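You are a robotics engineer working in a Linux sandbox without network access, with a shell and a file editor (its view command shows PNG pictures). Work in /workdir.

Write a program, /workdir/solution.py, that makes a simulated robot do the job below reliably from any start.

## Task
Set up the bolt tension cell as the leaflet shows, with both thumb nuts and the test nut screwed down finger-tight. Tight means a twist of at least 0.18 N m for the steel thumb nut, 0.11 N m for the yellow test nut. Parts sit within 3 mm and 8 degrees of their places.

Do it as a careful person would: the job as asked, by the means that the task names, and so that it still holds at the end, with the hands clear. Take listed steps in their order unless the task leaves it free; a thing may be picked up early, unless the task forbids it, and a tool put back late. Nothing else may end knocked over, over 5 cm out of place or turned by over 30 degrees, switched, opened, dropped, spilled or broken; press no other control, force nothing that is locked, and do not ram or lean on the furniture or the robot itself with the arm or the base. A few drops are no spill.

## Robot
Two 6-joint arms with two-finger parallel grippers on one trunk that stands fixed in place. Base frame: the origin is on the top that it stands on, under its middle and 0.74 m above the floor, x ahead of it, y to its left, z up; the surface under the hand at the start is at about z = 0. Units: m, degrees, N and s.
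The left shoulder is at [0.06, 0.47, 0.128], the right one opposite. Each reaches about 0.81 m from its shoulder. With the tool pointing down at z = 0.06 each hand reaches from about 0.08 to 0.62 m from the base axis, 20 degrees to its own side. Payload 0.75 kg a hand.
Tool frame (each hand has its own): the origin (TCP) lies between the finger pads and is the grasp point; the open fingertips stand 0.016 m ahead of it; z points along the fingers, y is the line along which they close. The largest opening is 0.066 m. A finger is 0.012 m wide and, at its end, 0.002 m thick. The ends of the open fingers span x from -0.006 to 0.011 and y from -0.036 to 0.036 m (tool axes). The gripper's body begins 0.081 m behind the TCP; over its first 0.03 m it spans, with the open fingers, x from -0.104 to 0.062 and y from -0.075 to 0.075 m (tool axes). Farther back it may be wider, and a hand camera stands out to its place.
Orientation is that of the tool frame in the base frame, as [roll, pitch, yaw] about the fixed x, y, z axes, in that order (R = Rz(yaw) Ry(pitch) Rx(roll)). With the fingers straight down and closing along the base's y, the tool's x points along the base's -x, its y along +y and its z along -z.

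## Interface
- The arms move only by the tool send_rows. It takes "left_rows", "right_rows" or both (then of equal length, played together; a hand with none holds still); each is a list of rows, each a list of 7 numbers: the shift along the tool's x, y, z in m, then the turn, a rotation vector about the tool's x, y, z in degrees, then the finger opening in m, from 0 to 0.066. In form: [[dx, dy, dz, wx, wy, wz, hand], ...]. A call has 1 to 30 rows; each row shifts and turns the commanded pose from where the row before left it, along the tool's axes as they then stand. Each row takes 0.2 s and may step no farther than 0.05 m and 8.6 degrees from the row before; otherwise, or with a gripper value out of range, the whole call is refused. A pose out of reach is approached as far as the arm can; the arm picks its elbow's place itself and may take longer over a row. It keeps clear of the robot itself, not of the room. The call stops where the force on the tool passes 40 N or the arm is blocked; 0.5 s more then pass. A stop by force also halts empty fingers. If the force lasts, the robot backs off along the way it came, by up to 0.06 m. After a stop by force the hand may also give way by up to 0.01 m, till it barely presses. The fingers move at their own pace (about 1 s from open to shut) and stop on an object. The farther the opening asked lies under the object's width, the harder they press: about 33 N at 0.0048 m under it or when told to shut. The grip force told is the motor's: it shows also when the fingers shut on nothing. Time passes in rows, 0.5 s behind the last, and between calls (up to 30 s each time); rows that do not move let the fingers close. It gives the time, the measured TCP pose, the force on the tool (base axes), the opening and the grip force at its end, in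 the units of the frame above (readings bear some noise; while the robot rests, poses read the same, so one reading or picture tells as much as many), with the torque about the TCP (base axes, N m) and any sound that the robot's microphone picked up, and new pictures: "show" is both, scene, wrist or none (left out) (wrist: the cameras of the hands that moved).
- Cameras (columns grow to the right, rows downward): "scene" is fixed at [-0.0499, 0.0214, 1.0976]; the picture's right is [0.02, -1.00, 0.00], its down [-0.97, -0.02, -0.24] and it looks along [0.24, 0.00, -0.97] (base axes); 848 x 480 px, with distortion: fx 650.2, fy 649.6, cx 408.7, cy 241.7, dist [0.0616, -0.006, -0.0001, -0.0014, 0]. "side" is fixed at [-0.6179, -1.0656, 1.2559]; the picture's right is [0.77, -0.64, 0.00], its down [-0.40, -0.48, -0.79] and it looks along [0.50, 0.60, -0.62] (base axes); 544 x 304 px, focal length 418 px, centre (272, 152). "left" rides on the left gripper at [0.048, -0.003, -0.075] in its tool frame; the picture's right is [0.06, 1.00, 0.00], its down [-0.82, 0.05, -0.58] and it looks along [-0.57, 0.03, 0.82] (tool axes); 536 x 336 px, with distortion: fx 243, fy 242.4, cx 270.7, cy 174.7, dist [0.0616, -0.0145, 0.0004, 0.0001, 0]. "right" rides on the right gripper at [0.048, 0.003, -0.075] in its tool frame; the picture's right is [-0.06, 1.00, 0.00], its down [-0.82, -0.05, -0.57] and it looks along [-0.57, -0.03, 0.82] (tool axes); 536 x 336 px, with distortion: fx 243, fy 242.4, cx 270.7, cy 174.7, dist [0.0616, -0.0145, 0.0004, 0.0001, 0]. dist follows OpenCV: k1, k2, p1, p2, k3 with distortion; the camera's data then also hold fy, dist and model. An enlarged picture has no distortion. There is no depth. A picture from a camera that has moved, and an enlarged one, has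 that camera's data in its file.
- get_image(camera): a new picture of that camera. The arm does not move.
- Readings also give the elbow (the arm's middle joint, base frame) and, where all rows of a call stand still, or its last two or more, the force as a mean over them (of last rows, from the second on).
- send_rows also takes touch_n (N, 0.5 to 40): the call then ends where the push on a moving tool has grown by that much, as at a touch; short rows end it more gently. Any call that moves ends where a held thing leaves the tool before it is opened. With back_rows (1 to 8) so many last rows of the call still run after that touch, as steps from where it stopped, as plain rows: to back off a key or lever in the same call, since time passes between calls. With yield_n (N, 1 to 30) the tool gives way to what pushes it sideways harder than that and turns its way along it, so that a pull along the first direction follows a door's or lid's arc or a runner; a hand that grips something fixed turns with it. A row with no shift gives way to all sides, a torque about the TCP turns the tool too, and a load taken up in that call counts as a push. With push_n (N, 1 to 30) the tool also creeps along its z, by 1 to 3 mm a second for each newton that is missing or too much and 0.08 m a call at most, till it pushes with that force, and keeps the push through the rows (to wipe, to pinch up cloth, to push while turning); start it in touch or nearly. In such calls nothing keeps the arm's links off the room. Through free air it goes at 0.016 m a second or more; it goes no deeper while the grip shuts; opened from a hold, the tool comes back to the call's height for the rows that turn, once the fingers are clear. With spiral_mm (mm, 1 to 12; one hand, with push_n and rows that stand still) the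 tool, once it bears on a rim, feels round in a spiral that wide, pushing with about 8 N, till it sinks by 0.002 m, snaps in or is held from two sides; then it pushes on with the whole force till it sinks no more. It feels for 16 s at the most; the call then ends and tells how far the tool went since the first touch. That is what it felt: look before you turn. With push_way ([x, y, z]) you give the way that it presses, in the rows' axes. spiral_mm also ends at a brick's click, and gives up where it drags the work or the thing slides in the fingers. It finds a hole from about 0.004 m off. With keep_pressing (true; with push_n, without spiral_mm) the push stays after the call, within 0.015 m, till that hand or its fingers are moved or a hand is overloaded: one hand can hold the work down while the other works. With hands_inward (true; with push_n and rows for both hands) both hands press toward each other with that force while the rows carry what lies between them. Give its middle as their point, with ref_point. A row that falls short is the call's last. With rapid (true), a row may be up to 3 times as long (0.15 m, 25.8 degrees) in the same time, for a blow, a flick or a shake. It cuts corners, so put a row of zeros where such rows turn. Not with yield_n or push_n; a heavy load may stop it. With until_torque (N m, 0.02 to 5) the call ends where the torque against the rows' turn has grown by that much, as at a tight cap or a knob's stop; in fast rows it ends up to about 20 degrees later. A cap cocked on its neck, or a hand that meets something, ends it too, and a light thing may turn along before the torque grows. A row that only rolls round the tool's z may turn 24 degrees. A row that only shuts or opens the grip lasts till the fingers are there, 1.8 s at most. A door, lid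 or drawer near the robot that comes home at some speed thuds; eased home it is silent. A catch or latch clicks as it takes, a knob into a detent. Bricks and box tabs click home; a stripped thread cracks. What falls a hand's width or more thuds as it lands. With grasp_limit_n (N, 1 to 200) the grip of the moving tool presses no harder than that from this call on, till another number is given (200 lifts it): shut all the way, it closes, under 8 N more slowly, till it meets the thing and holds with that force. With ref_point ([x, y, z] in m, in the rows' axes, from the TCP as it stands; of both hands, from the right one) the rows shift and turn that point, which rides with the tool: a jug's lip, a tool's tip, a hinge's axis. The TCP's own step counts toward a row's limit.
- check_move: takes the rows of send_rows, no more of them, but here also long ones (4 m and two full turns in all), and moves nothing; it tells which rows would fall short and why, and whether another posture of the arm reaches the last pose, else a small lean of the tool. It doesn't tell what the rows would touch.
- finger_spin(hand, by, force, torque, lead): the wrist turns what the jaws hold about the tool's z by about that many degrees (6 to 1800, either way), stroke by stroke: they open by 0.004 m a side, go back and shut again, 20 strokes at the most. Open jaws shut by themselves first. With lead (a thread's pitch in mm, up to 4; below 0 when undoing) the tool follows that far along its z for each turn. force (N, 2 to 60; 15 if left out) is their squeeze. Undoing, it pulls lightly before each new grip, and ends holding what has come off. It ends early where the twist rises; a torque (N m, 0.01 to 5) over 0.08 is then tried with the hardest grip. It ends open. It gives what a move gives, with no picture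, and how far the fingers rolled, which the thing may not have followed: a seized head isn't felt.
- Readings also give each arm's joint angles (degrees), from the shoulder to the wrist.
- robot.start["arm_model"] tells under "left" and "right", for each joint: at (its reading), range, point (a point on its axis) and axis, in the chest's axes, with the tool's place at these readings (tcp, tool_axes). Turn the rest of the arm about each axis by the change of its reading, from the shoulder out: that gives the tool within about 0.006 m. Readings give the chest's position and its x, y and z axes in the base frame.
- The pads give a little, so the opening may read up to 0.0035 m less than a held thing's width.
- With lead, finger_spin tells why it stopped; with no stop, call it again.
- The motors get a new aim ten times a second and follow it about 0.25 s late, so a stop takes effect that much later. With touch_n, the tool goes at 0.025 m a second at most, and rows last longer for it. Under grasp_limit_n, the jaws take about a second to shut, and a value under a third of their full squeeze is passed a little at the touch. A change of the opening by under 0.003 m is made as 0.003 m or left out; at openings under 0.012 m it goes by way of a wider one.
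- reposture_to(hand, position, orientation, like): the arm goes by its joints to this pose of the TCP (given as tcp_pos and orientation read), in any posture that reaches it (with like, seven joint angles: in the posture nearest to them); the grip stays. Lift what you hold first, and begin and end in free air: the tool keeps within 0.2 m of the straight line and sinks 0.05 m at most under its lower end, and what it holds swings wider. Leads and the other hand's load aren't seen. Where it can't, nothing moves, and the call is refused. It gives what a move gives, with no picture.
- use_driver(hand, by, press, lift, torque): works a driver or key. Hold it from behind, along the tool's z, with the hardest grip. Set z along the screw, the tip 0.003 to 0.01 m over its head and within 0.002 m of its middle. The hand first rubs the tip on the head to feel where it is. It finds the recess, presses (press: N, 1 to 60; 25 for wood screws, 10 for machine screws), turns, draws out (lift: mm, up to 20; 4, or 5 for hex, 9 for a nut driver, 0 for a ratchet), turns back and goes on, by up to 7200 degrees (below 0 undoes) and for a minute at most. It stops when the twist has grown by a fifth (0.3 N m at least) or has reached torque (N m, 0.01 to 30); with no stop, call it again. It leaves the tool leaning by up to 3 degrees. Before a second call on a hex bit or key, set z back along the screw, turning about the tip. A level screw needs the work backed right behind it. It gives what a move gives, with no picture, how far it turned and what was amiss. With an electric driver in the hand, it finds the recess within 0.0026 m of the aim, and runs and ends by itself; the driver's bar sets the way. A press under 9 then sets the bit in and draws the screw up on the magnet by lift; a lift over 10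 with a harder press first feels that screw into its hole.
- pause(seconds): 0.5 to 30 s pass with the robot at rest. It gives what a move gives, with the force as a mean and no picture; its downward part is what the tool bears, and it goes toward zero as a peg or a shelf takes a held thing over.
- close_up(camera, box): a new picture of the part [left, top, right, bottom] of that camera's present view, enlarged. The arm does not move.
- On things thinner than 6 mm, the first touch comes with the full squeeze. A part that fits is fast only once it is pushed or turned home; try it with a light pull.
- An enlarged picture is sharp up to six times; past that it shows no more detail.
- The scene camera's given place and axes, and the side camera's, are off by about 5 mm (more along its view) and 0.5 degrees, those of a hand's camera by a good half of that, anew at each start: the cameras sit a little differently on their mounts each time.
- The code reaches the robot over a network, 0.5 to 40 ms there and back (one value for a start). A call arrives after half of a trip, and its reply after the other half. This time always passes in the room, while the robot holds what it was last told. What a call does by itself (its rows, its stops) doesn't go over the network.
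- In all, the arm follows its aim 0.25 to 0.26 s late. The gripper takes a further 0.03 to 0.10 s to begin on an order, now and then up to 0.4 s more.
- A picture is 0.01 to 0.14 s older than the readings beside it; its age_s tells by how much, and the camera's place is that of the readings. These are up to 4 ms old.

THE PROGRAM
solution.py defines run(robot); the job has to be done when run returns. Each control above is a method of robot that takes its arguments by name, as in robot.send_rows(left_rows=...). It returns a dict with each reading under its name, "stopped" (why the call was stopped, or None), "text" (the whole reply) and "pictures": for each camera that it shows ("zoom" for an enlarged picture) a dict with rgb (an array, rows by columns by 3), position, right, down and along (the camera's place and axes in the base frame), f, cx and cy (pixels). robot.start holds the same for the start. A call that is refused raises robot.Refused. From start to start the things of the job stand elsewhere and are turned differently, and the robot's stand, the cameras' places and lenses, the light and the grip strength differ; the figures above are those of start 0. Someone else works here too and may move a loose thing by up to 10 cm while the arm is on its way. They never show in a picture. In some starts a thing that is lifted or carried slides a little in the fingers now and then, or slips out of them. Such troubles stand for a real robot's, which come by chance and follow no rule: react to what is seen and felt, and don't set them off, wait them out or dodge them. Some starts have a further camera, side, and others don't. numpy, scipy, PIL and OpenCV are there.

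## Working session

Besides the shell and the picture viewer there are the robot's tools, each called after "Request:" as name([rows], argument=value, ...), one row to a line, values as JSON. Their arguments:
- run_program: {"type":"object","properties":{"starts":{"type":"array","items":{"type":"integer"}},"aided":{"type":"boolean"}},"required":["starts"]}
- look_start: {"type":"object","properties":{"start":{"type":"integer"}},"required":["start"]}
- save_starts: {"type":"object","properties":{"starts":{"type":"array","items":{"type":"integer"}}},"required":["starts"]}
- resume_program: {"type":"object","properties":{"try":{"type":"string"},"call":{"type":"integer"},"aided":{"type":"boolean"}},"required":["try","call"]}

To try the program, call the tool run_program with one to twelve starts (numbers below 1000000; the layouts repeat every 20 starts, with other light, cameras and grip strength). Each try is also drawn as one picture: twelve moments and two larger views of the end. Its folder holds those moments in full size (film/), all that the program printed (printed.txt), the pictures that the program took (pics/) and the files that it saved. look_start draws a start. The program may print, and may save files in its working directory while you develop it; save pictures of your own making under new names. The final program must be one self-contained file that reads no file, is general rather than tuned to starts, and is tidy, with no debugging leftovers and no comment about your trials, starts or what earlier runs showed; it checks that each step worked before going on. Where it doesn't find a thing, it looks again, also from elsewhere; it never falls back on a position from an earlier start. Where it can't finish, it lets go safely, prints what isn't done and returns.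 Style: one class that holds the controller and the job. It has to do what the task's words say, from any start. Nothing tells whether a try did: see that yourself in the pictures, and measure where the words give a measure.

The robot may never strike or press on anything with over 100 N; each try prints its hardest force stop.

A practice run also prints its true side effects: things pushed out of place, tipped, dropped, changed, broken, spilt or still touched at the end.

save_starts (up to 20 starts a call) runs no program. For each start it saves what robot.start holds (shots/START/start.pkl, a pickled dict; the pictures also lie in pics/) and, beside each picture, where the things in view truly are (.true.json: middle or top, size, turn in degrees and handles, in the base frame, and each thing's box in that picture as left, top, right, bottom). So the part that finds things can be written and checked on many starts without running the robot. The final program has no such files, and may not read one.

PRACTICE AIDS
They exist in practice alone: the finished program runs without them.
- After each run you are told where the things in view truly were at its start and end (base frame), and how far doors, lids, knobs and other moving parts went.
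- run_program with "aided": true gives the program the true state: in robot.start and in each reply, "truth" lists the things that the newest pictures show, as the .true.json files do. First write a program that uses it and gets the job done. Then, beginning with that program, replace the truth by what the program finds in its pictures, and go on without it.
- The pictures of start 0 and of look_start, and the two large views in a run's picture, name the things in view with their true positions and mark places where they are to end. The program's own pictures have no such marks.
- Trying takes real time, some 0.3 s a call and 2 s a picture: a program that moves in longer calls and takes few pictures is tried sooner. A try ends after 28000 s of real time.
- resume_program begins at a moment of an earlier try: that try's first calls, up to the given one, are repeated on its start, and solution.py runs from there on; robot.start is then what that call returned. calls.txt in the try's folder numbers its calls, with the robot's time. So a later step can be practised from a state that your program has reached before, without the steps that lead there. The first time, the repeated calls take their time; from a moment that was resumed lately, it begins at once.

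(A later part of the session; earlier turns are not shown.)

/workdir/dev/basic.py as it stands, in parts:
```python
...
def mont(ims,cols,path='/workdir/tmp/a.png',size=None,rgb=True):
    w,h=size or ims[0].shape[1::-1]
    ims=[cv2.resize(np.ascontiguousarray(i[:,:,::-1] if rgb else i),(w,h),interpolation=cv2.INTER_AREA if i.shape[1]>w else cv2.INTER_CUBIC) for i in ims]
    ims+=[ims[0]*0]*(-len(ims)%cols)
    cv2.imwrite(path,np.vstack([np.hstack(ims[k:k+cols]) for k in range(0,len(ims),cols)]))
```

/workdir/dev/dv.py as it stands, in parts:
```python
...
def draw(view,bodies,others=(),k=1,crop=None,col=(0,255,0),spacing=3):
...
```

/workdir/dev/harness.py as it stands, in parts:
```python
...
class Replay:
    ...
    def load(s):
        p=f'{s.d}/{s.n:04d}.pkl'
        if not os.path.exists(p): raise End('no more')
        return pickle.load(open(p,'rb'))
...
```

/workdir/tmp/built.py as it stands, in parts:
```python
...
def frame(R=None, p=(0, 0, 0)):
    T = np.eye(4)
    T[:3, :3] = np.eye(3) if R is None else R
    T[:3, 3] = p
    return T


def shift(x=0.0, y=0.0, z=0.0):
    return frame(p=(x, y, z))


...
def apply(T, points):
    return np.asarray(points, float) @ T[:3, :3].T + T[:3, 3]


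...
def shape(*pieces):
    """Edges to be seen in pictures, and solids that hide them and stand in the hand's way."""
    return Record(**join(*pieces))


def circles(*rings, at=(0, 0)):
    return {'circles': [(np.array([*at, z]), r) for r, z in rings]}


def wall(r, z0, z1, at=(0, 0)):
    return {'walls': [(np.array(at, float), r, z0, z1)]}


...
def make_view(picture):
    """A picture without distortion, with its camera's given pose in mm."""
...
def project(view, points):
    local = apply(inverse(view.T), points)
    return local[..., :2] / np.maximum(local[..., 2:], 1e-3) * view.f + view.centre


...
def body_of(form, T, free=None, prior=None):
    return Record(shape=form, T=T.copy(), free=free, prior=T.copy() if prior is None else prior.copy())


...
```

View /workdir/tmp/b.png

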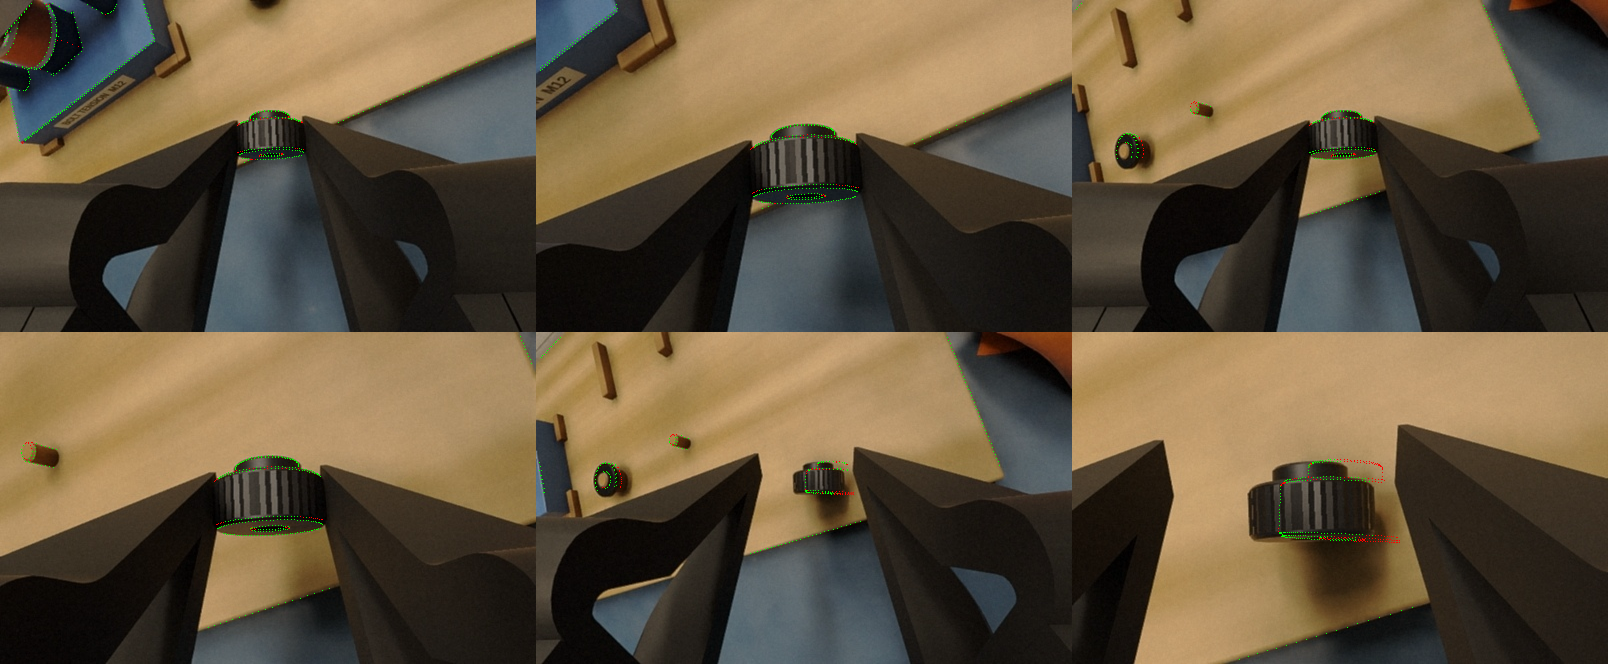

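View /workdir/start0/pics/000_side.png

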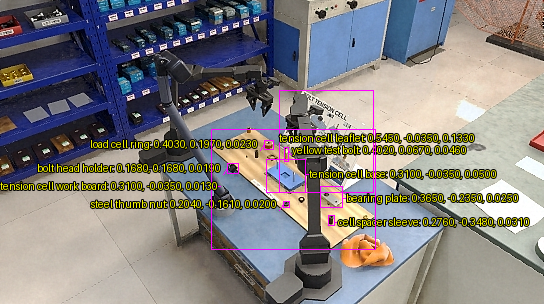

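```bash
cd /workdir; cat > tmp/c1.py <<'E'
import pickle,sys,numpy as np
run,a,b=sys.argv[1],int(sys.argv[2]),int(sys.argv[3]); side=sys.argv[4]
for n in range(a,b+1):
    nm,k,r=pickle.load(open(f'/workdir/runs/{run}/log/{n:04d}.pkl','rb'))
    if 'time' not in r: print(n,nm); continue
    print(n,nm,len(k.get(side+'_rows',[])),r['time'],r[side+'_tcp_pos'],r[side+'_orientation'],r[side+'_contact_force'],r[side+'_grip_width'],r[side+'_joint angles'],r[side+'_elbow'],r['stopped'])
E
./py tmp/c1.py 020_start69 404 420 right; python3 - <<'E'
import pickle
print(pickle.load(open('/workdir/runs/020_start69/log/0414.pkl','rb'))[2]['text'])
print(pickle.load(open('/workdir/runs/020_start69/log/0413.pkl','rb'))[2]['text'])
E
```

```text
404 send_rows 2 624.9 [0.1653, -0.1044, 0.0209] [-179.8, -40.1, -0.8] [-0.8, 3.2, -0.4] 0.0248 [93.7, 20.1, 0.0, 115.9, -48.7, 58.9, -53.9] [0.0498, -0.3113, 0.3892] None
405 send_rows 8 627.0 [0.1654, -0.105, 0.0394] [-179.9, -39.6, -0.7] [0.3, 0.1, -3.4] 0.0248 [93.5, 17.4, 0.0, 115.3, -46.9, 60.7, -57.2] [0.051, -0.3239, 0.397] None
406 close_up
407 close_up
408 send_rows 30 630.5 [0.1739, -0.0779, 0.0644] [-156.0, -33.8, -32.9] [-1.1, -16.5, 3.3] 0.0248 [92.4, 16.4, 0.0, 111.2, -48.4, 60.5, -34.2] [0.0538, -0.328, 0.3991] None
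409 send_rows 14 631.2 [0.174, -0.0777, 0.0644] [-156.0, -33.9, -32.9] [-0.8, -17.9, 2.4] 0.0248 [92.4, 16.4, 0.0, 111.2, -48.4, 60.5, -34.2] [0.0538, -0.328, 0.3991] None
410 close_up
411 close_up
412 send_rows 30 633.1 [0.1738, -0.0775, 0.0643] [-156.0, -33.9, -32.9] [-0.3, -18.9, 2.9] 0.0248 [92.4, 16.5, 0.0, 111.2, -48.5, 60.4, -34.2] [0.0538, -0.328, 0.3991] None
413 send_rows 30 636.0 [0.1749, -0.0759, 0.0652] [-155.6, -34.1, -32.5] [2.8, -8.8, 8.5] 0.0248 [92.3, 16.4, 0.0, 111.1, -49.0, 60.2, -34.3] [0.0538, -0.328, 0.3991] stopped in row 12 (right hand): the arm was blocked (hand on the robot's body); the commanded pose is now the measured one
414 reposture_to 0 636.7 [0.1751, -0.076, 0.0658] [-155.8, -34.2, -32.2] [1.2, -5.0, 6.3] 0.0248 [92.3, 16.4, 0.0, 111.1, -49.0, 60.2, -34.7] [0.0538, -0.328, 0.3991] None
415 reposture_to 0 637.5 [0.1752, -0.076, 0.0659] [-155.8, -34.2, -32.1] [1.6, -4.2, 5.1] 0.0248 [92.3, 16.3, 0.0, 111.1, -49.0, 60.2, -34.8] [0.054, -0.3291, 0.3992] None
416 send_rows 18 641.7 [0.2031, -0.2715, 0.0583] [-155.8, -34.1, -32.2] [-0.8, -0.2, 0.9] 0.0248 [85.9, -14.1, 0.0, 152.5, -57.5, 49.9, -27.5] [0.0591, -0.4852, 0.434] None
417 close_up
418 close_up
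419 send_rows 18 646.5 [0.2034, -0.2707, 0.0346] [-155.0, -34.0, -32.4] [-0.7, 0.3, 3.5] 0.0248 [86.1, -8.3, 0.0, 154.4, -64.4, 45.9, -17.5] [0.0611, -0.4551, 0.433] None
420 send_rows 3 647.6 [0.2036, -0.2705, 0.0346] [-154.4, -33.7, -33.4] [-2.8, -4.3, 9.5] 0.0248 [86.1, -8.2, 0.0, 154.4, -64.6, 46.0, -16.5] [0.0611, -0.454, 0.4329] None
time: 636.7
left_tcp_pos: [0.2489, 0.6894, 0.234]
left_orientation: [178.5, 1.1, -134.7]
left_contact_force: [0.3, -0.4, 0.4]
left_moment: [0.0, -0.01, 0.01]
left_grip_width: 0.0385
left_grip_force: 0.0
left_joint angles: [-48.3, -13.9, 0.0, 103.9, -1.4, 88.9, -3.0]
left_elbow: [0.0509, 0.459, 0.4341]
right_tcp_pos: [0.1751, -0.076, 0.0658]
right_orientation: [-155.8, -34.2, -32.2]
right_contact_force: [1.2, -5.0, 6.3]
right_moment: [0.6, 1.1, 0.89]
right_grip_width: 0.0248
right_grip_force: 26.7
right_joint angles: [92.3, 16.4, 0.0, 111.1, -49.0, 60.2, -34.7]
right_elbow: [0.0538, -0.328, 0.3991]
chest position: [-0.0001, -0.0, 0.1279]
chest axes: [[1.0, 0.0, 0.0], [0.0, 1.0, 0.0], [0.0, 0.0, 1.0]]
stops so far: 1
time: 636.0
left_tcp_pos: [0.2489, 0.6894, 0.2341]
left_orientation: [178.5, 1.1, -134.7]
left_contact_force: [0.5, 0.0, -0.3]
left_moment: [-0.01, -0.02, -0.01]
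left_grip_width: 0.0385
left_grip_force: 0.0
left_joint angles: [-48.3, -13.9, 0.0, 103.9, -1.4, 88.9, -3.0]
left_elbow: [0.0509, 0.459, 0.4341]
right_tcp_pos: [0.1749, -0.0759, 0.0652]
right_orientation: [-155.6, -34.1, -32.5]
right_contact_force: [2.8, -8.8, 8.5]
right_moment: [0.92, 1.68, 1.24]
right_grip_width: 0.0248
right_grip_force: 27.4
right_joint angles: [92.3, 16.4, 0.0, 111.1, -49.0, 60.2, -34.3]
right_elbow: [0.0538, -0.328, 0.3991]
right joints allow a turn about the tool's z of: [210.0, -140.0]
chest position: [-0.0001, -0.0, 0.1279]
chest axes: [[1.0, 0.0, 0.0], [0.0, 1.0, 0.0], [0.0, 0.0, 1.0]]
stops so far: 1
stopped in row 12 (right hand): the arm was blocked (hand on the robot's body); the commanded pose is now the measured one
```

```bash
cd /workdir; ls shots/*/pics/*side.png | head -20; cat > tmp/c2.py <<'E'
from harness import *
import glob
ims=[]
for f in sorted(glob.glob('shots/*/pics/*side.png'))[:4]:
    im=cv2.imread(f)[...,::-1]; ims.append(cv2.resize(im[20:304,110:430],None,fx=2.4,fy=2.4,interpolation=cv2.INTER_CUBIC))
mont(ims,2)
E
./py tmp/c2.py
```

```text
shots/0/pics/000_side.png
shots/1/pics/000_side.png
shots/10/pics/000_side.png
shots/11/pics/000_side.png
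shots/12/pics/000_side.png
shots/13/pics/000_side.png
shots/14/pics/000_side.png
shots/15/pics/000_side.png
shots/16/pics/000_side.png
shots/17/pics/000_side.png
shots/18/pics/000_side.png
shots/19/pics/000_side.png
shots/2/pics/000_side.png
shots/3/pics/000_side.png
shots/4/pics/000_side.png
shots/5/pics/000_side.png
shots/6/pics/000_side.png
shots/7/pics/000_side.png
shots/8/pics/000_side.png
shots/9/pics/000_side.png
```

View /workdir/tmp/a.png

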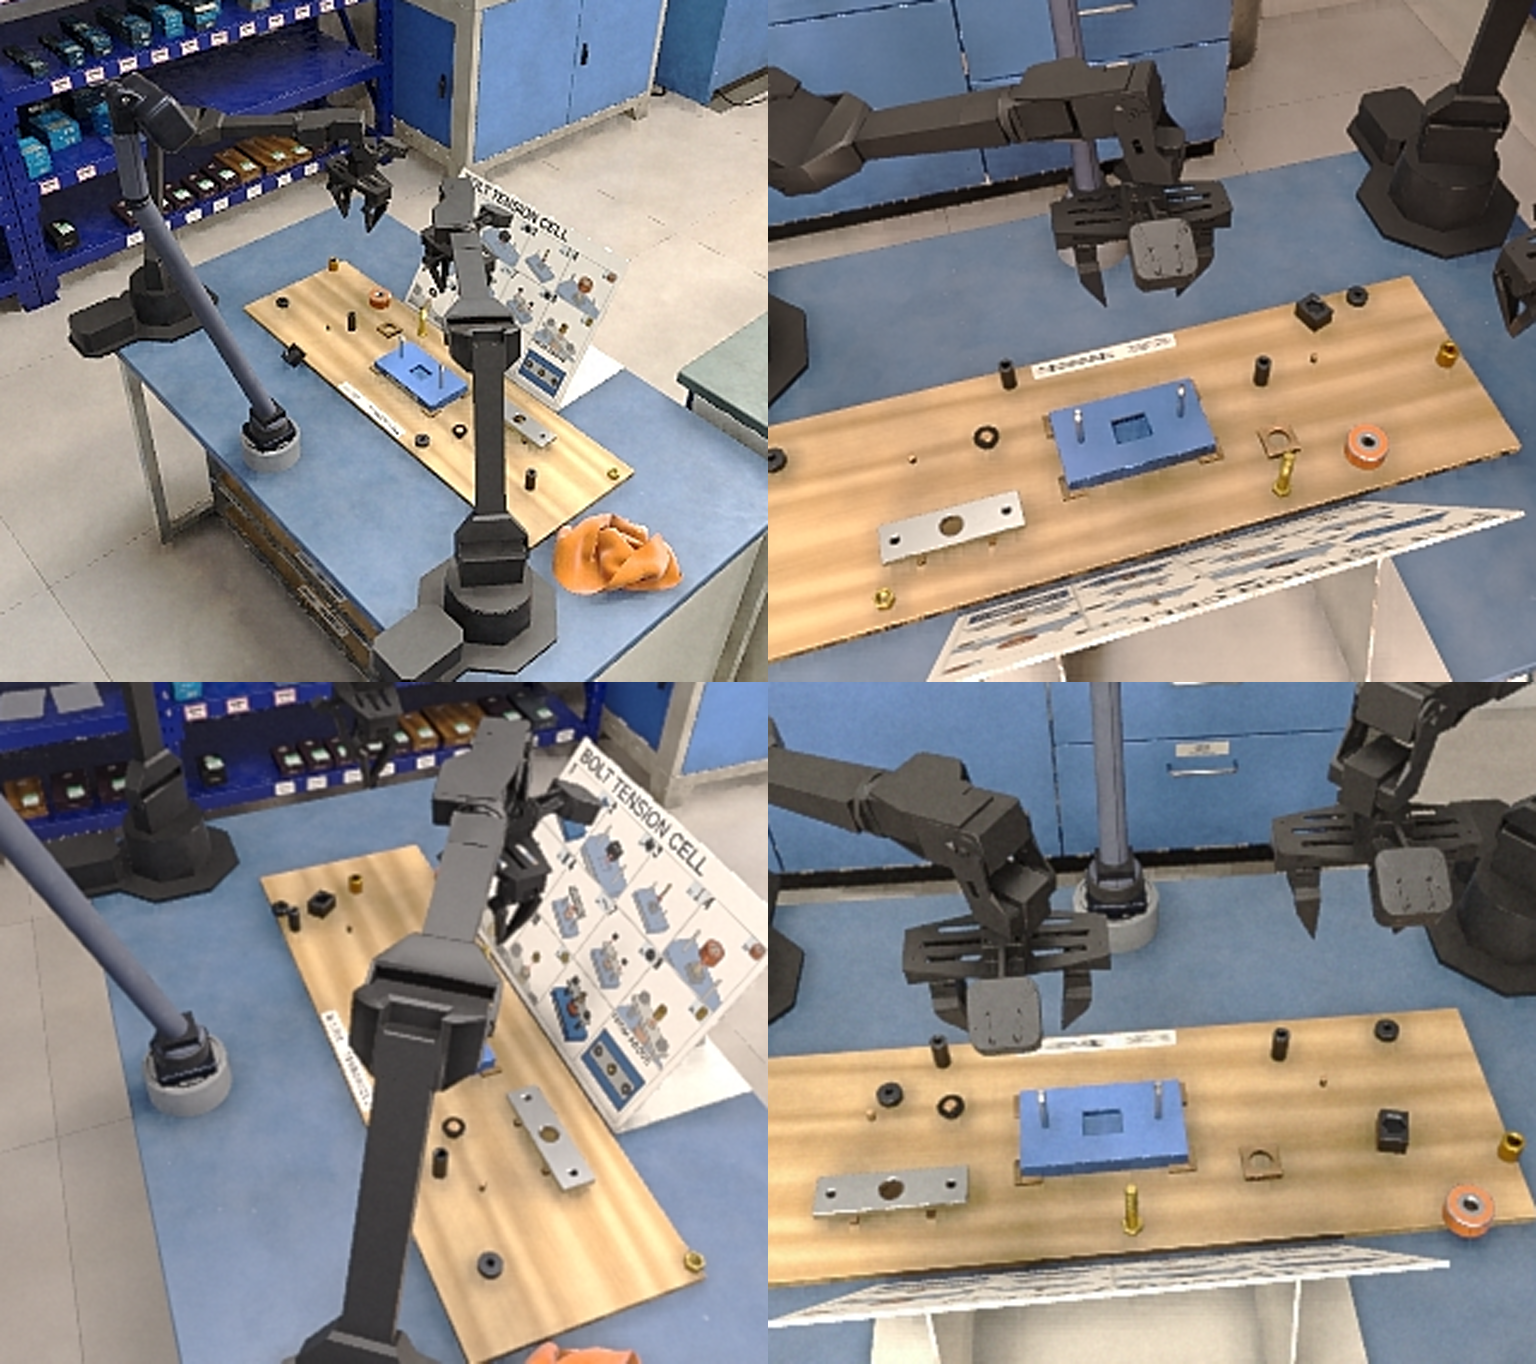

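```bash
cd /workdir; cat > tmp/c3.py <<'E'
from harness import *
import pickle
ims=[]
for st in (0,1,10,11,3,5):
    s=pickle.load(open(f'shots/{st}/start.pkl','rb')); v=make_view(s['pictures']['side'])
    print(st,s['pictures']['scene']['position'],s['chest position'])
    mast=body_of(shape(circles((45,0),(45,35),(20,100),(20,200),(20,300),(20,400),(20,500)),wall(45,0,35),wall(20,60,600)),shift(0,0))
    ims.append(draw(v,[mast],crop=(project(v,np.array([0,0,150.])),95),k=3))
mont(ims,3)
R=Rotation.from_euler('xyz',[-156.0, -33.9, -32.9],degrees=True).as_matrix(); T=frame(R,[174,-77.7,64.4])
P=apply(T,HAND_BODY); o=np.argsort(np.hypot(P[:,0],P[:,1]))[:12]
print(np.c_[HAND_BODY[o],P[o],np.hypot(P[o,0],P[o,1])]); print(apply(T,[0,0,-200]))
E
./py tmp/c3.py
```

```text
0 [-0.05  0.02  1.1 ] [-0.0001, 0.0002, 0.1281]
1 [-0.18 -0.22  1.36] [0.0, 0.0002, 0.128]
10 [ 0.08 -0.15  1.1 ] [-0.0001, 0.0001, 0.128]
11 [-0.45 -0.65  1.08] [-0.0, 0.0001, 0.128]
3 [-0.13  0.04  1.02] [-0.0001, 0.0001, 0.128]
5 [0.33 0.07 1.44] [-0.0002, -0.0001, 0.1277]
[[ -55.    -55.   -240.     -3.21  -19.48  234.27   19.74]
 [ -55.    -55.   -195.     25.98  -16.56  200.15   30.81]
 [-104.    -30.   -111.     38.69  -11.29  100.69   40.3 ]
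 [-104.    -15.   -111.     34.1   -24.65   95.62   42.07]
 [-104.    -45.   -111.     43.27    2.06  105.75   43.32]
 [-104.      0.   -111.     29.51  -38.     90.56   48.11]
 [-104.    -60.   -111.     47.86   15.42  110.82   50.28]
 [ -88.91  -30.   -111.     49.2   -18.09  109.11   52.42]
 [ -88.91  -45.   -111.     53.79   -4.74  114.17   54.  ]
 [ -88.91  -15.   -111.     44.62  -31.45  104.04   54.59]
 [   0.    -55.   -240.     35.12  -44.27  264.95   56.51]
 [ -55.    -55.   -150.     55.18  -13.65  166.03   56.84]]
[ 44.25 -90.65 216.05]
```

View /workdir/tmp/a.png

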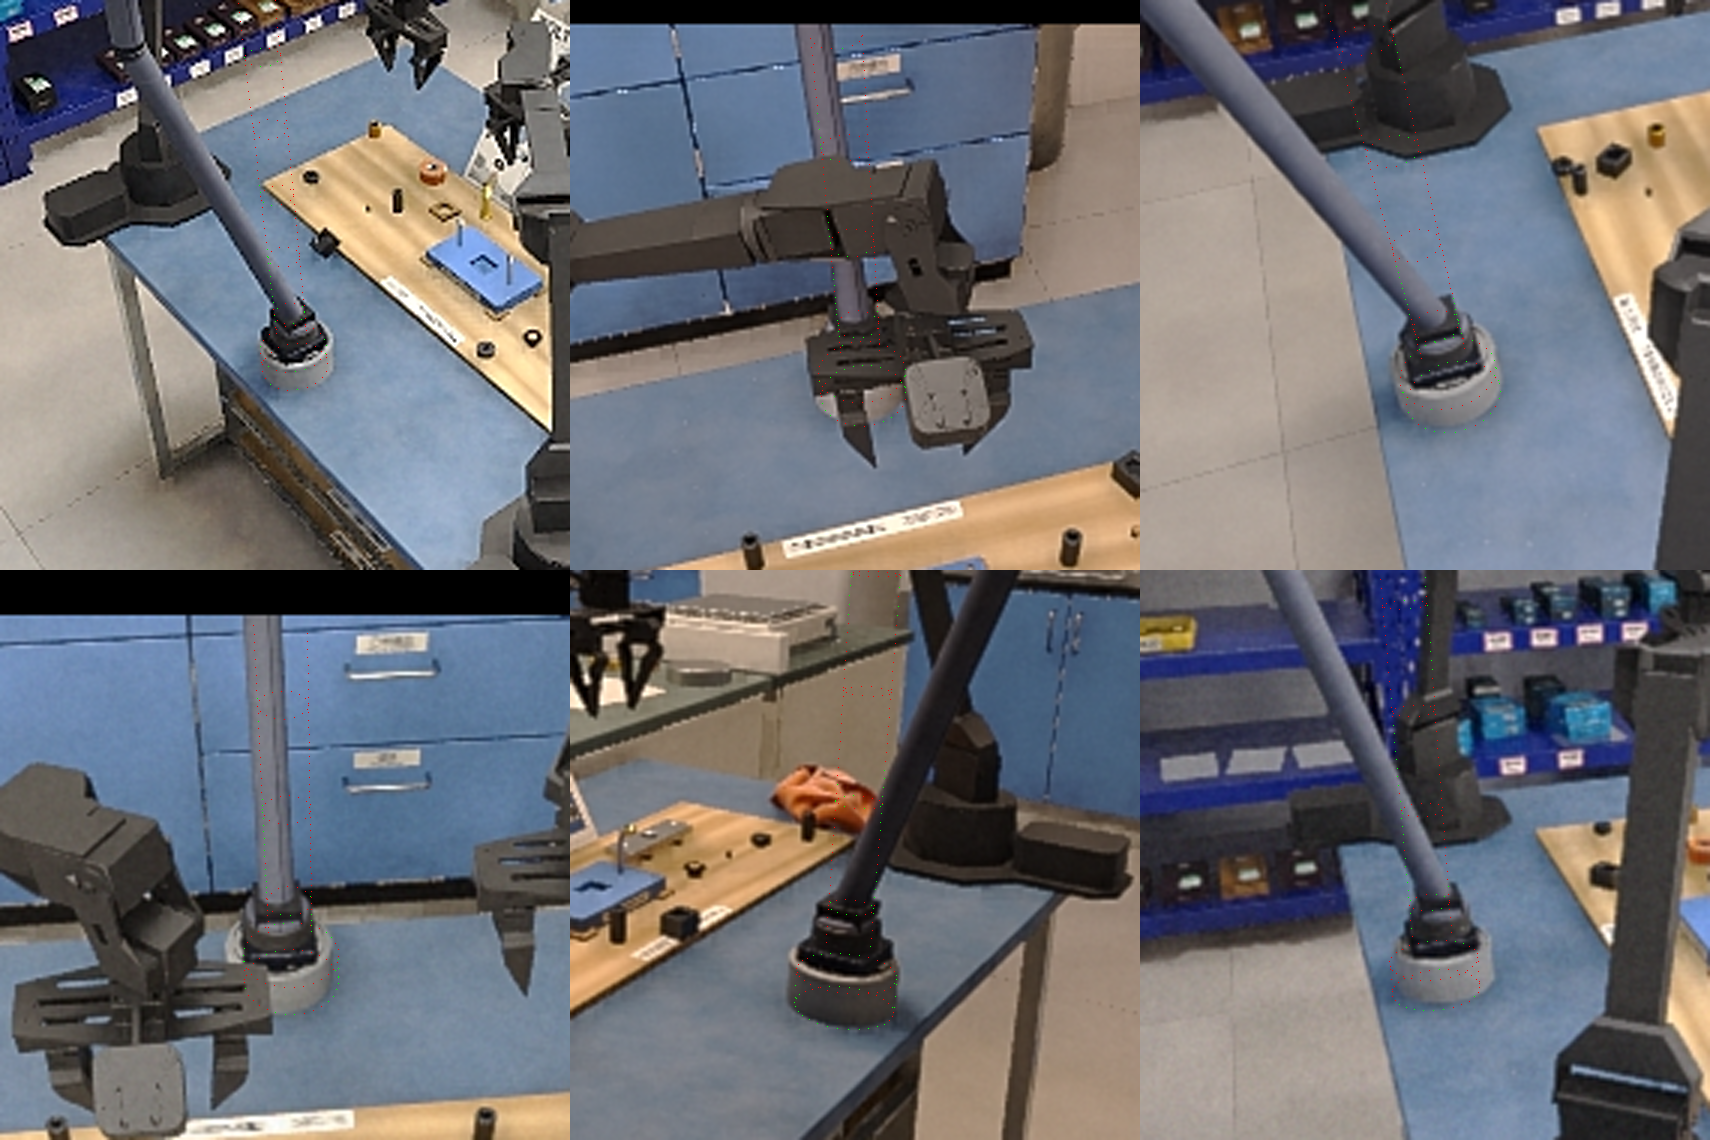

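```bash
cd /workdir; for s in 60 62 65 66 70 71 73 78 79; do echo "== $s"; grep -h "wrung\|tight\|pushed\|wiggled\|recover\|END\| move " runs/020_start$s/say.txt | cut -c1-170; done
```

```text
== 60
[334]   wrung [0.12 0.2  0.31] 32.8
[339]  tight [-0.14  0.03  0.33]
[453]   wrung [0.16 0.15 0.18 0.21 0.23 0.27 0.22 0.29] 32.8
[458]  tight [-0.31  0.32 -0.24]
[487]   pushed [-1.63  0.45 -7.93 -0.17  0.09 -0.12] [0.8, -1.3, 2.0]
[489]   pushed [ 0.31 -1.91  7.97 -1.27 -0.62  0.01] [0.7, 1.8, 10.1]
[490]   wiggled [ 0.21 -1.53  3.1  -0.84 -0.28 -0.8 ] [2.2, -3.0, 7.9]
[491]   pushed [ 0.61 -1.73  1.1  -1.32 -0.75 -0.04] [1.4, -0.8, 16.6]
[519]   pushed [ 0.12  0.56 -1.36  0.57 -0.34  0.04] [0.6, 1.8, 16.5]
[648]   wrung [0.1  0.12 0.17 0.23] 33.1
[653]  tight [-0.68  0.41  0.14]
[654] END t 1088.0 cpu 149
== 62
[362]   wrung [0.14 0.15 0.16 0.25 0.23 0.27 0.28 0.28] 32.0
[367]  tight [-0.27  0.14  0.84]
[472]   wrung [0.15 0.2  0.21 0.23 0.3 ] 32.1
[477]  tight [-0.09  0.02  0.18]
[499]   pushed [ 0.79 -0.49  0.62 -0.6  -0.42  0.07] [-0.5, 1.3, 13.4]
[529]   pushed [ 1.39 -2.45 -0.57 -1.07 -0.55  0.05] [-0.4, 1.4, 19.0]
[534] plan test nut move right 0.3 [ 37.11  23.9   95.63   0.    60.47 -81.2 ] [ 73.03  29.29  85.6   -0.    65.11 -16.97] [197.43 -21.21  21.4 ]
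[658]   wrung [0.18 0.18 0.23] 32.0
[663]  tight [-0.22 -0.56 -0.34]
[664] END t 1063.0 cpu 145
== 65
[348]   wrung [0.17 0.24 0.21 0.2  0.19 0.25 0.27 0.27] 33.2
[358]   wrung [0.34] 32.9
[363]  tight [-0.26  0.2  -0.61]
[481]   wrung [0.2  0.21 0.17 0.15 0.16 0.17 0.25 0.27] 33.0
[494]   wrung [0.2  0.18 0.16 0.14 0.23 0.28 0.3 ] 33.0
[499]  tight [ 0.   -0.07  0.12]
[546]   pushed [ 1.28 -2.56  4.47 -0.85 -0.43 -0.08] [-0.4, 0.3, 15.6]
[547]   wiggled [ 1.06 -1.95  0.83 -0.87 -0.29 -0.94] [-3.2, 3.3, 4.9]
[562]   pushed home [ 0.08 -0.24 -3.59  0.01 -0.01 -0.  ] [-2.8, -7.5, 24.3] th: 0.0166
[686]   wrung [0.12 0.15 0.2  0.25] 33.1
[691]  tight [-0.02  0.29 -0.25]
[692] END t 1121.0 cpu 149
== 66
[344]   wrung [0.14 0.21 0.23 0.22 0.24 0.26 0.28 0.31] 33.1
[349]  tight [ 0.06  0.02 -0.19]
[470]   wrung [0.12 0.15 0.22 0.25 0.37] 32.8
[475]  tight [-0.51  0.45 -0.3 ]
[497]   pushed [ 0.82 -2.95  3.08 -1.09 -0.48 -0.  ] [-0.3, -0.1, 12.9]
[498]   wiggled [ 0.52 -2.37 -1.5  -0.93 -0.39 -0.58] [1.4, -3.9, 13.9]
[529]   pushed [-0.78  1.76 -0.26  0.9  -0.44  0.  ] [-1.8, -0.4, 18.8]
[631]   wrung [0.11 0.17 0.2  0.22] 33.0
[636]  tight [-1.38  0.23  0.52]
[637] END t 1046.3 cpu 144
== 70
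[342]   wrung [0.14 0.19 0.23 0.15 0.16 0.2  0.29] 33.2
[347]  tight [-0.12  0.07  0.39]
[448]   wrung [0.15 0.16 0.21 0.28 0.29] 33.3
[453]  tight [-0.13  0.18 -0.16]
[487]   pushed [-0.13 -1.47  4.19 -0.9  -0.53 -0.22] [-2.8, 7.0, 6.5]
[488]   wiggled [-0.27 -1.76  1.1  -0.64 -0.37 -0.52] [-1.7, 3.5, 7.6]
[503]   pushed home [ 0.3   0.98 -1.78  0.02 -0.02 -0.01] [-3.6, -6.1, 24.8] 156
[639]   wrung [0.13 0.16 0.2  0.22] 33.4
[644]  tight [-0.84  0.02 -0.27]
[645] END t 1075.8 cpu 143
== 71
[348]   wrung [0.11 0.17 0.18 0.15 0.12 0.14 0.27 0.28] 32.8
[353]  tight [-0.08 -0.05  0.16]
[459]   wrung [0.15 0.2  0.26 0.27 0.29] 33.0
[464]  tight [-0.11  0.2  -0.22]
[486]   pushed [ 0.89 -1.95  4.89 -1.2  -0.53 -0.04] [0.6, -2.5, 16.5]
[487]   wiggled [ 0.98 -2.    1.58 -0.98 -0.51 -0.62] [0.7, -2.0, 15.3]
[488]   pushed [ 1.48 -2.9  -2.27 -1.63 -0.79  0.24] [0.1, -0.1, 17.4]
[502]   pushed home [ 1.08  2.72 -3.5   0.02 -0.01 -0.01] [-2.3, -3.4, 25.5] 
[624]   wrung [0.11 0.19 0.21] 32.7
[629]  tight [-0.83 -0.11  0.03]
[630] END t 1053.6 cpu 142
== 73
[364]   wrung [0.14 0.18 0.23 0.26 0.29] 33.3
[369]  tight [-0.01  0.01  0.19]
[501]   wrung [0.17 0.19 0.27 0.32] 33.0
[506]  tight [-0.1   0.08 -0.2 ]
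[531]   pushed [ 1.35 -2.13  0.79 -0.89 -0.39  0.  ] [0.8, -2.7, 15.2]
[551]   pushed home [-0.62  3.45  0.65  0.02 -0.03  0.01] [-3.9, -4.2, 25.8] 55
[568]   pushed home [ 1.02  4.66 -1.48  0.01 -0.04 -0.11] [-2.8, -3.0, 24.7] .0165
[609]   pushed [-0.11  1.46  3.48  0.98 -0.41 -0.01] [-1.2, -2.2, 14.7]
[610]   wiggled [-0.49  1.04 -1.77  0.77 -0.46 -0.89] [-2.4, -2.1, 6.5]
[642]   pushed [ 0.76  1.99 -1.35  1.25 -0.74  0.09] [1.5, 1.2, 15.7]
[686]   pushed [ 0.02  1.69 -2.42  0.91 -0.7   0.15] [-0.1, 1.1, 16.2]
[789]   wrung [0.1  0.14 0.18 0.26] 33.8
[794]  tight [0.33 0.25 0.2 ]
[795] END t 1252.3 cpu 181
== 78
[363]   wrung [0.23 0.19 0.23 0.24 0.26 0.22 0.25 0.15] 23.6
[378]   wrung [0.25 0.23 0.27 0.2  0.17 0.18 0.15 0.17] 24.1
[383]  tight [-0.16  0.02 -0.16]
[502]   wrung [0.2  0.23 0.27 0.29] 23.9
[507]  tight [-0.01  0.24 -0.53]
[551]   pushed [ 1.27 -2.26  2.74 -0.99 -0.45  0.1 ] [-0.9, 0.0, 16.5]
[552]   wiggled [ 1.03 -1.95 -0.32 -0.82 -0.02 -0.86] [0.4, -1.4, 7.7]
[601] plan test nut move right 12.12 [ 32.96  12.36 126.32 -60.21  21.72 -92.67] [ 93.05  35.19  94.93 -67.66  60.04 120.29] [204.09  25.33  21.4 ]
[727]   wrung [0.16 0.14 0.17 0.2  0.25] 24.4
[732]  tight [ 0.32 -0.61  0.81]
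[733] END t 1156.9 cpu 162
== 79
[100]   pushed [-0.07  0.61 -1.21  0.39 -0.15  0.08] [0.0, -1.2, 12.5]
[249] plan thumb nut move left 0.01 [-48.37   3.71 125.82   0.    50.48  -3.32] [-74.    38.04  69.63   0.    72.34   1.  ] [202.27 -26.07  23.55]
[380]   wrung [0.18 0.19 0.19 0.21 0.22 0.27 0.32] 27.8
[385]  tight [-0.04 -0.04  0.09]
[484]   wrung [0.16 0.21 0.2  0.17 0.2  0.29] 28.0
[489]  tight [-0.18  0.12 -0.02]
[489] plan bush move left 4.67 [ -40.8    17.88  119.73   69.1    27.54 -101.5 ] [-92.5   34.62  89.92  54.38  70.31  60.93] [202.27   3.93  28.  ]
[551]   pushed [ 0.46  1.26  3.    0.86 -0.64  0.11] [-1.1, -2.9, 14.7]
[552]   wiggled [-0.    0.6  -2.87  0.84 -0.42 -0.63] [-2.3, -2.9, 5.7]
[586] plan test nut move right 10.32 [ 7.5  40.08 76.11  8.2  95.37  4.09] [ 93.18  32.26 100.67 -69.14  59.1  123.37] [202.27   3.93  21.4 ]
[705]   wrung [0.17 0.17 0.21] 28.3
[710]  tight [-0.51 -0.15 -0.06]
[711] END t 1156.0 cpu 172
```

```bash
cd /workdir; awk '/checkpoint bush/{c=1} c' runs/020_start73/say.txt | grep -v "creep" | head -120 | cut -c1-200; for s in 60 62 65 66 70 71 73 78 79; do echo -n "$s: "; grep -h "twisted" runs/020_start$s/say.txt | awk '{printf "%s%s ",$7,($6=="True"?"*":"")}'; echo; done
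```

```text
[506] == checkpoint bush t 825.4 cpu 124
[506] plan bush direct left 0.7 [-29.68  -2.78 132.07   1.75  40.79  -7.83] [-63.87  40.07  53.89   0.64  76.06  -3.69] [314.31 -43.52  82.  ]
[510]   look left 0.89 747 [-0.01 -0.44  0.97  0.16  0.16  0.13] [0.27 0.22 0.19 0.16 0.12 0.08]
[510]   inspect bush 0.89 [ 0.03  0.   -0.06  0.03  0.02  0.  ]
[513]   look left 0.9 943 [-0.18 -0.06 -0.04 -0.01  0.02 -0.05] [0.41 0.15 0.15 0.15 0.13 0.09]
[513]   inspect bush 0.9 [ 0.    0.   -0.01  0.01  0.02 -0.  ]
[514]  grasp miss [ 0.14 -0.43  0.15  0.39  0.34 -0.09]
[515]  width 20.5 22
[518]   held 0.86 [-0.16  0.04 -0.21  0.02 -0.06 -0.01]
[518]   look left 0.91 132 [ 0.02  0.02  0.03  0.01 -0.01  0.02] [0.45 0.18 0.28 0.17 0.15 0.08]
[521]   held 0.8 [-0.04 -0.01  0.02 -0.01 -0.06  0.01]
[521]   look left 0.79 1883 [-0.75  1.2   0.15 -0.1  -0.03 -0.08] [0.12 0.2  0.14 0.08 0.05 0.05]
[524]   held 0.79 [ 0.04  0.01 -0.02 -0.    0.05  0.  ]
[524]   look left 0.81 1917 [-0.24  0.34  0.15  0.    0.04 -0.11] [0.1  0.16 0.12 0.07 0.05 0.05]
[527]   held 0.79 [ 0.   -0.   -0.01  0.    0.06 -0.  ]
[527]   look left 0.81 1889 [-0.11  0.06 -0.09 -0.04  0.02 -0.02] [0.09 0.15 0.11 0.07 0.04 0.05]
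[528]   dipped [ 0.24 -1.04 -2.21  0.34  0.11  0.51]
[529]   pressed [-0.72 -1.35 -4.68  0.26  0.05 -0.  ] [4.1, -8.3, -0.3]
[530]   pressed [ 0.79 -1.48  4.38 -0.51 -0.24 -0.07] [0.9, -0.4, 15.1]
[531]   pushed [ 1.35 -2.13  0.79 -0.89 -0.39  0.  ] [0.8, -2.7, 15.2]
[536]   look left 0.83 2960 [ 0.02  0.02 -0.49 -0.06  0.03 -0.01] [0.1  0.12 0.09 0.06 0.05 0.04]
[536]   inspect bush 0.82 [-0.01  0.02  0.05  0.04  0.03 -0.  ]
[536]  released bush [ 1.09  0.42 85.59  0.28 -0.33 60.  ]
[542]   look right 0.78 2742 [-1.26 -0.06  0.15 -0.15 -0.03 -0.03] [0.12 0.19 0.09 0.05 0.05 0.04]
[542]   inspect bush 0.79 [-0.03 -0.05  0.05 -0.16  0.07 -0.  ]
[551]   pushed home [-0.62  3.45  0.65  0.02 -0.03  0.01] [-3.9, -4.2, 25.8] 55
right_grip_force: 9.0
right_joint angles: [60.4, 29.8, 0.0, 68.4, 0.8, 78.7, -6.3]
right_elbow: [0.159, -0.295, 0.3592]
right joints allow a turn about the tool's z of: [180.0, -160.0]
chest position: [-0.0001, 0.0001, 0.1281]
chest axes: [[1.0, 0.0, 0.0003], [0.0, 1.0, 0.0], [-0.0003, 0.0, 1.0]]
[556]   look right 0.78 2683 [-0.59  0.47 -0.18  0.04 -0.01 -0.05] [0.11 0.14 0.08 0.05 0.05 0.04]
[556]   inspect bush 0.77 [ -0.02  -0.01   0.07  -6.08  -0.31 -59.07]
[559]   look right 0.79 2693 [-0.29 -0.16  0.05 -0.04 -0.14 -0.02] [0.11 0.17 0.08 0.05 0.05 0.04]
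[559]   inspect bush 0.78 [ 0.01 -0.   -0.03  0.02  0.    0.06]
[568]   pushed home [ 1.02  4.66 -1.48  0.01 -0.04 -0.11] [-2.8, -3.0, 24.7] .0165
right_grip_force: 1.1
right_joint angles: [60.6, 30.4, 0.0, 67.8, 0.1, 78.6, 0.7]
right_elbow: [0.16, -0.293, 0.357]
right joints allow a turn about the tool's z of: [170.0, -170.0]
chest position: [-0.0001, 0.0001, 0.1281]
chest axes: [[1.0, 0.0, 0.0002], [0.0, 1.0, 0.0], [-0.0002, 0.0, 1.0]]
[573]   look right 0.79 2688 [-0.53 -0.39 -0.17  0.15 -0.09  0.12] [0.12 0.15 0.09 0.07 0.06 0.04]
[573]   inspect bush 0.78 [ 0.04  0.01 -0.11 -0.09  0.02 -0.6 ]
[573]   resting 0.7 [ 1.46  0.35 -0.94  0.47 -6.04 -2.17]
[573] plan bush direct right 0.0 [57.04 33.71 64.59  4.8  85.47 -3.82] [59.19 30.41 70.18 -0.   79.41 -0.52] [314.31 -43.52  82.  ]
[576]   look right 0.77 2552 [-0.68 -0.16  0.45 -0.19 -0.07 -0.08] [0.11 0.14 0.08 0.04 0.05 0.03]
[576]   inspect bush 0.74 [-0.   -0.01  0.06 -0.03  0.03 -0.  ]
[579]   look right 0.77 2562 [-0.41  0.1   0.34 -0.09 -0.11 -0.11] [0.08 0.15 0.07 0.06 0.05 0.04]
[579]   inspect bush 0.73 [-0.03 -0.07  0.01 -0.29  0.17  0.07]
[580]  grasp miss [ 0.23  0.31  1.24  0.14 -0.18 -0.12]
[581]  width 20.8 22
[584]   held 0.68 [-0.79 -0.11  0.93  0.18 -5.7   0.07]
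[584]   look right 0.79 1752 [-0.31  0.26 -0.68  0.    0.08  0.13] [0.09 0.15 0.08 0.06 0.05 0.03]
[587]   held 0.69 [-0.1   0.03 -0.11 -0.12 -0.58 -0.05]
[587]   look right 0.8 1805 [-0.91 -0.18 -0.19  0.01 -0.06 -0.09] [0.15 0.2  0.12 0.07 0.06 0.04]
[590]   held 0.73 [ 0.17  0.   -0.33  0.17  0.24  0.07]
[590]   look right 0.8 1763 [-0.27  0.2   0.36 -0.12 -0.12  0.  ] [0.11 0.17 0.09 0.07 0.05 0.04]
[596]   held 0.72 [ 0.01 -0.02  0.    0.05 -0.03  0.02]
[596]   look right 0.79 1786 [-0.1   0.23  0.12 -0.01  0.02  0.  ] [0.1  0.17 0.08 0.06 0.05 0.03]
[602]   held 0.68 [ 0.03 -0.01 -0.1   0.   -0.02  0.  ]
[602]   look right 0.81 1749 [-0.24 -0.04 -0.18  0.01 -0.02  0.03] [0.1  0.15 0.08 0.06 0.05 0.03]
[605]   held 0.71 [-0.    0.01  0.    0.04  0.01  0.01]
[605]   look right 0.79 1848 [-0.24  0.01 -0.03 -0.04 -0.01 -0.01] [0.1  0.15 0.08 0.06 0.05 0.03]
[606]   dipped [-0.44  0.28 -1.74 -0.64  0.17  0.7 ]
[607]   pressed [-0.47  0.46 -1.52  0.15 -0.08 -0.14] [3.5, 6.3, 0.3]
[608]   pressed [-0.31  0.53  4.54  0.56 -0.12 -0.04] [0.7, 2.4, 15.6]
[609]   pushed [-0.11  1.46  3.48  0.98 -0.41 -0.01] [-1.2, -2.2, 14.7]
[610]   wiggled [-0.49  1.04 -1.77  0.77 -0.46 -0.89] [-2.4, -2.1, 6.5]
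[615]   look right 0.81 2632 [-0.28  0.08  0.03 -0.07 -0.02 -0.09] [0.1  0.16 0.08 0.06 0.05 0.03]
[615]   inspect bush 0.8 [-0.05 -0.09  0.13 -0.34  0.17  0.89]
[615]   resting 0.8 [ 0.06  0.08 -0.25  0.19 -0.14  0.49]
[615]  released bush [ 0.   -0.33 82.01 -0.01 -0.01  0.49]
[615] == checkpoint washer t 982.3 cpu 145
[615] plan washer direct right 0.01 [ 52.3    9.95 116.73  -0.    53.32   6.12] [59.19 30.19 69.47 -0.   80.33 -0.52] [314.31 -43.52  96.  ]
[618]   look right 0.8 1094 [-0.71  0.28  0.31 -0.15 -0.    0.04] [0.22 0.15 0.18 0.1  0.07 0.08]
[618]   inspect washer 0.83 [ 0.01  0.02 -0.07  0.05 -0.02 -0.  ]
[621]   look right 0.76 1007 [-0.22  0.01  0.29  0.06 -0.    0.08] [0.21 0.15 0.15 0.11 0.08 0.09]
[621]   inspect washer 0.74 [-0.   -0.   -0.    0.   -0.04 -0.  ]
[622]  grasp miss [-0.28 -0.58  1.3   0.14  0.04  0.24]
[623]  width 26.200000000000003 27.4
[626]   held 0.81 [ 0.14 -0.06 -0.11  0.45  0.41  0.  ]
[626]   look right 0.82 230 [-0.11  0.03 -0.03 -0.07 -0.06 -0.06] [0.21 0.15 0.21 0.12 0.07 0.08]
[629]   held 0.83 [-0.19 -0.05  0.44 -0.25 -0.39 -0.02]
[629]   look right 0.76 2030 [-1.12  0.13  0.07 -0.19 -0.12 -0.1 ] [0.11 0.18 0.11 0.05 0.05 0.04]
[632]   held 0.81 [ 0.23  0.08 -0.48  0.56  0.4  -0.02]
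[632]   look right 0.77 2127 [-0.28  0.05 -0.36  0.03  0.02  0.02] [0.1  0.15 0.09 0.06 0.05 0.04]
[638]   held 0.81 [ 0.12  0.   -0.23 -0.31  0.45 -0.  ]
[638]   look right 0.77 2078 [-0.29 -0.16 -0.17  0.01  0.01 -0.04] [0.09 0.14 0.08 0.06 0.05 0.04]
[639]   dipped [-0.36 -0.23 -2.63 -0.97  0.85 -0.95]
[640]   pressed [ 0.66  0.55 -2.29  0.17  0.05  0.03] [3.4, 4.6, 1.3]
[641]   pressed [ 0.08  0.54  1.32  0.37 -0.25  0.05] [1.1, 1.2, 13.4]
[642]   pushed [ 0.76  1.99 -1.35  1.25 -0.74  0.09] [1.5, 1.2, 15.7]
[647]   look right 0.77 2901 [-0.05  0.26  0.26  0.02 -0.    0.08] [0.1  0.12 0.08 0.04 0.05 0.03]
[647]   inspect washer 0.6 [  -1.2    -1.72    5.46   -4.58   -3.38 -111.88]
[647]  released washer [  1.18  -1.14 101.73  -2.47  -2.51  -6.9 ]
[647] plan washer direct right 0.02 [58.78 32.43 64.66  1.03 86.27  5.87] [59.19 30.19 69.47  0.   80.33 -0.52] [314.31 -43.52  96.  ]
[650]   look right 0.8 3051 [-0.33 -0.26  0.11 -0.04  0.13 -0.03] [0.1  0.1  0.08 0.04 0.04 0.03]
[650]   inspect washer 0.84 [ 0.11  0.16 -0.64  0.53 -0.81  0.04]
[653]   look right 0.77 2820 [-0.16 -0.1  -0.04  0.02 -0.1  -0.03] [0.08 0.12 0.08 0.06 0.05 0.04]
[653]   inspect washer 0.79 [ 0.04  0.03 -0.15  0.19 -0.2   0.08]
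[655]  grasp miss [-0.28 -0.08 -1.19 -0.02 -0.13  0.02]
[656]  width 26.5 27.4
[659]   held 0.76 [ 0.18 -0.02 -0.16  0.35  0.33 -0.01]
[659]   look right 0.74 2028 [-0.31 -0.01  0.03  0.06  0.01 -0.01] [0.09 0.13 0.09 0.06 0.04 0.03]
[662]   held 0.84 [-0.31 -0.05  0.62 -0.25 -0.31 -0.02]
[662]   look right 0.77 2006 [-0.46  0.08 -0.23 -0.13 -0.1   0.  ] [0.1  0.16 0.1  0.05 0.04 0.04]
[665]   held 0.78 [ 0.28  0.05 -0.55  0.41  0.35 -0.01]
[665]   look right 0.77 2072 [-0.33 -0.07 -0.02 -0.02 -0.03 -0.01] [0.09 0.14 0.09 0.05 0.05 0.04]
[671]   held 0.77 [-0.05  0.    0.02 -0.03  0.2  -0.01]
[671]   look right 0.76 2056 [ 0.08  0.    0.1   0.03 -0.11  0.01] [0.08 0.12 0.08 0.05 0.04 0.04]
[677]   held 0.78 [-0.01  0.    0.04  0.1  -0.03 -0.01]
[677]   look right 0.76 2072 [-0.27 -0.11  0.1  -0.03  0.04  0.02] [0.08 0.11 0.08 0.05 0.04 0.03]
[682]   held 0.79 [ 0.07  0.01 -0.11  0.07 -0.06 -0.02]
[682]   look right 0.76 2080 [ 0.03  0.17 -0.03  0.02 -0.04 -0.07] [0.09 0.13 0.08 0.05 0.04 0.04]
[683]   dipped [-0.54 -0.52 -4.76 -0.8  -0.66 -0.36]
[684]   pressed [-0.4  -0.28 -4.43 -0.08  0.05  0.19] [2.3, 3.3, 2.6]
[685]   pressed [-0.89  0.61  1.24  0.24  0.03  0.31] [0.4, 0.7, 13.1]
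[686]   pushed [ 0.02  1.69 -2.42  0.91 -0.7   0.15] [-0.1, 1.1, 16.2]
60: -0.01 0.03 0.0 0.02 0.03 0.04 0.03 -0.01* 0.03 0.04 0.02 0.02 0.05 0.08 0.02 0.01* 0.04 0.0 0.04 0.09 -0.02 0.02 -0.02* 
62: 0.04 0.07 0.03 0.0 0.01 0.06 0.04 0.02* 0.03 0.06 0.05 0.07 0.07 0.0 0.06 -0.03* 0.03 0.03 0.07 0.02 0.05 0.06 -0.0* 
65: 0.06 0.03 0.03 0.04 0.04 0.03 -0.0 0.0* 0.03 0.05 0.04 0.05 0.03 0.04 0.02* 0.02 0.03 0.04 0.03 0.03 0.02 0.02* 
66: 0.06 0.07 0.03 0.02 0.01 0.02 0.04 -0.02* 0.04 -0.0 0.0 0.05 0.02 0.02 0.02 -0.03* 0.0 -0.02 0.0 0.05 0.03 -0.01 -0.0* 
70: 0.03 0.03 0.01 0.09 0.05 0.02 0.01 -0.01* 0.03 0.04 0.04 0.04 0.05 0.02 0.03 -0.05* 0.04 0.01 0.03 0.04 0.06 0.05 -0.01* 
71: 0.03 0.05 0.03 0.02 0.02 0.03 0.02 0.01* 0.02 0.03 0.08 0.04 0.06 0.02 0.03 0.04* 0.03 0.04 0.02 0.04 0.04 0.01 0.0* 
73: 0.04 0.05 0.06 0.03 -0.01 0.03 0.02 0.01* 0.02 0.04 0.05 0.03 0.05 0.04 0.04 0.07* 0.07 0.05 0.02 0.02 -0.02 0.08 0.03* 
78: -0.0 0.04 0.02 0.05 0.02 0.04 0.02 -0.0* 0.05 0.04 0.04 0.07 0.05 0.07 0.0 -0.0* 0.03 0.04 0.02 0.03 -0.01 0.05 0.04 -0.06* 
79: 0.04 0.01 0.04 0.03 0.07 0.02 -0.01 0.02* 0.06 -0.0 0.02 0.01 0.01 0.01 0.04 -0.0* 0.03 0.07 0.03 0.01 -0.01 -0.01 0.02* 
```

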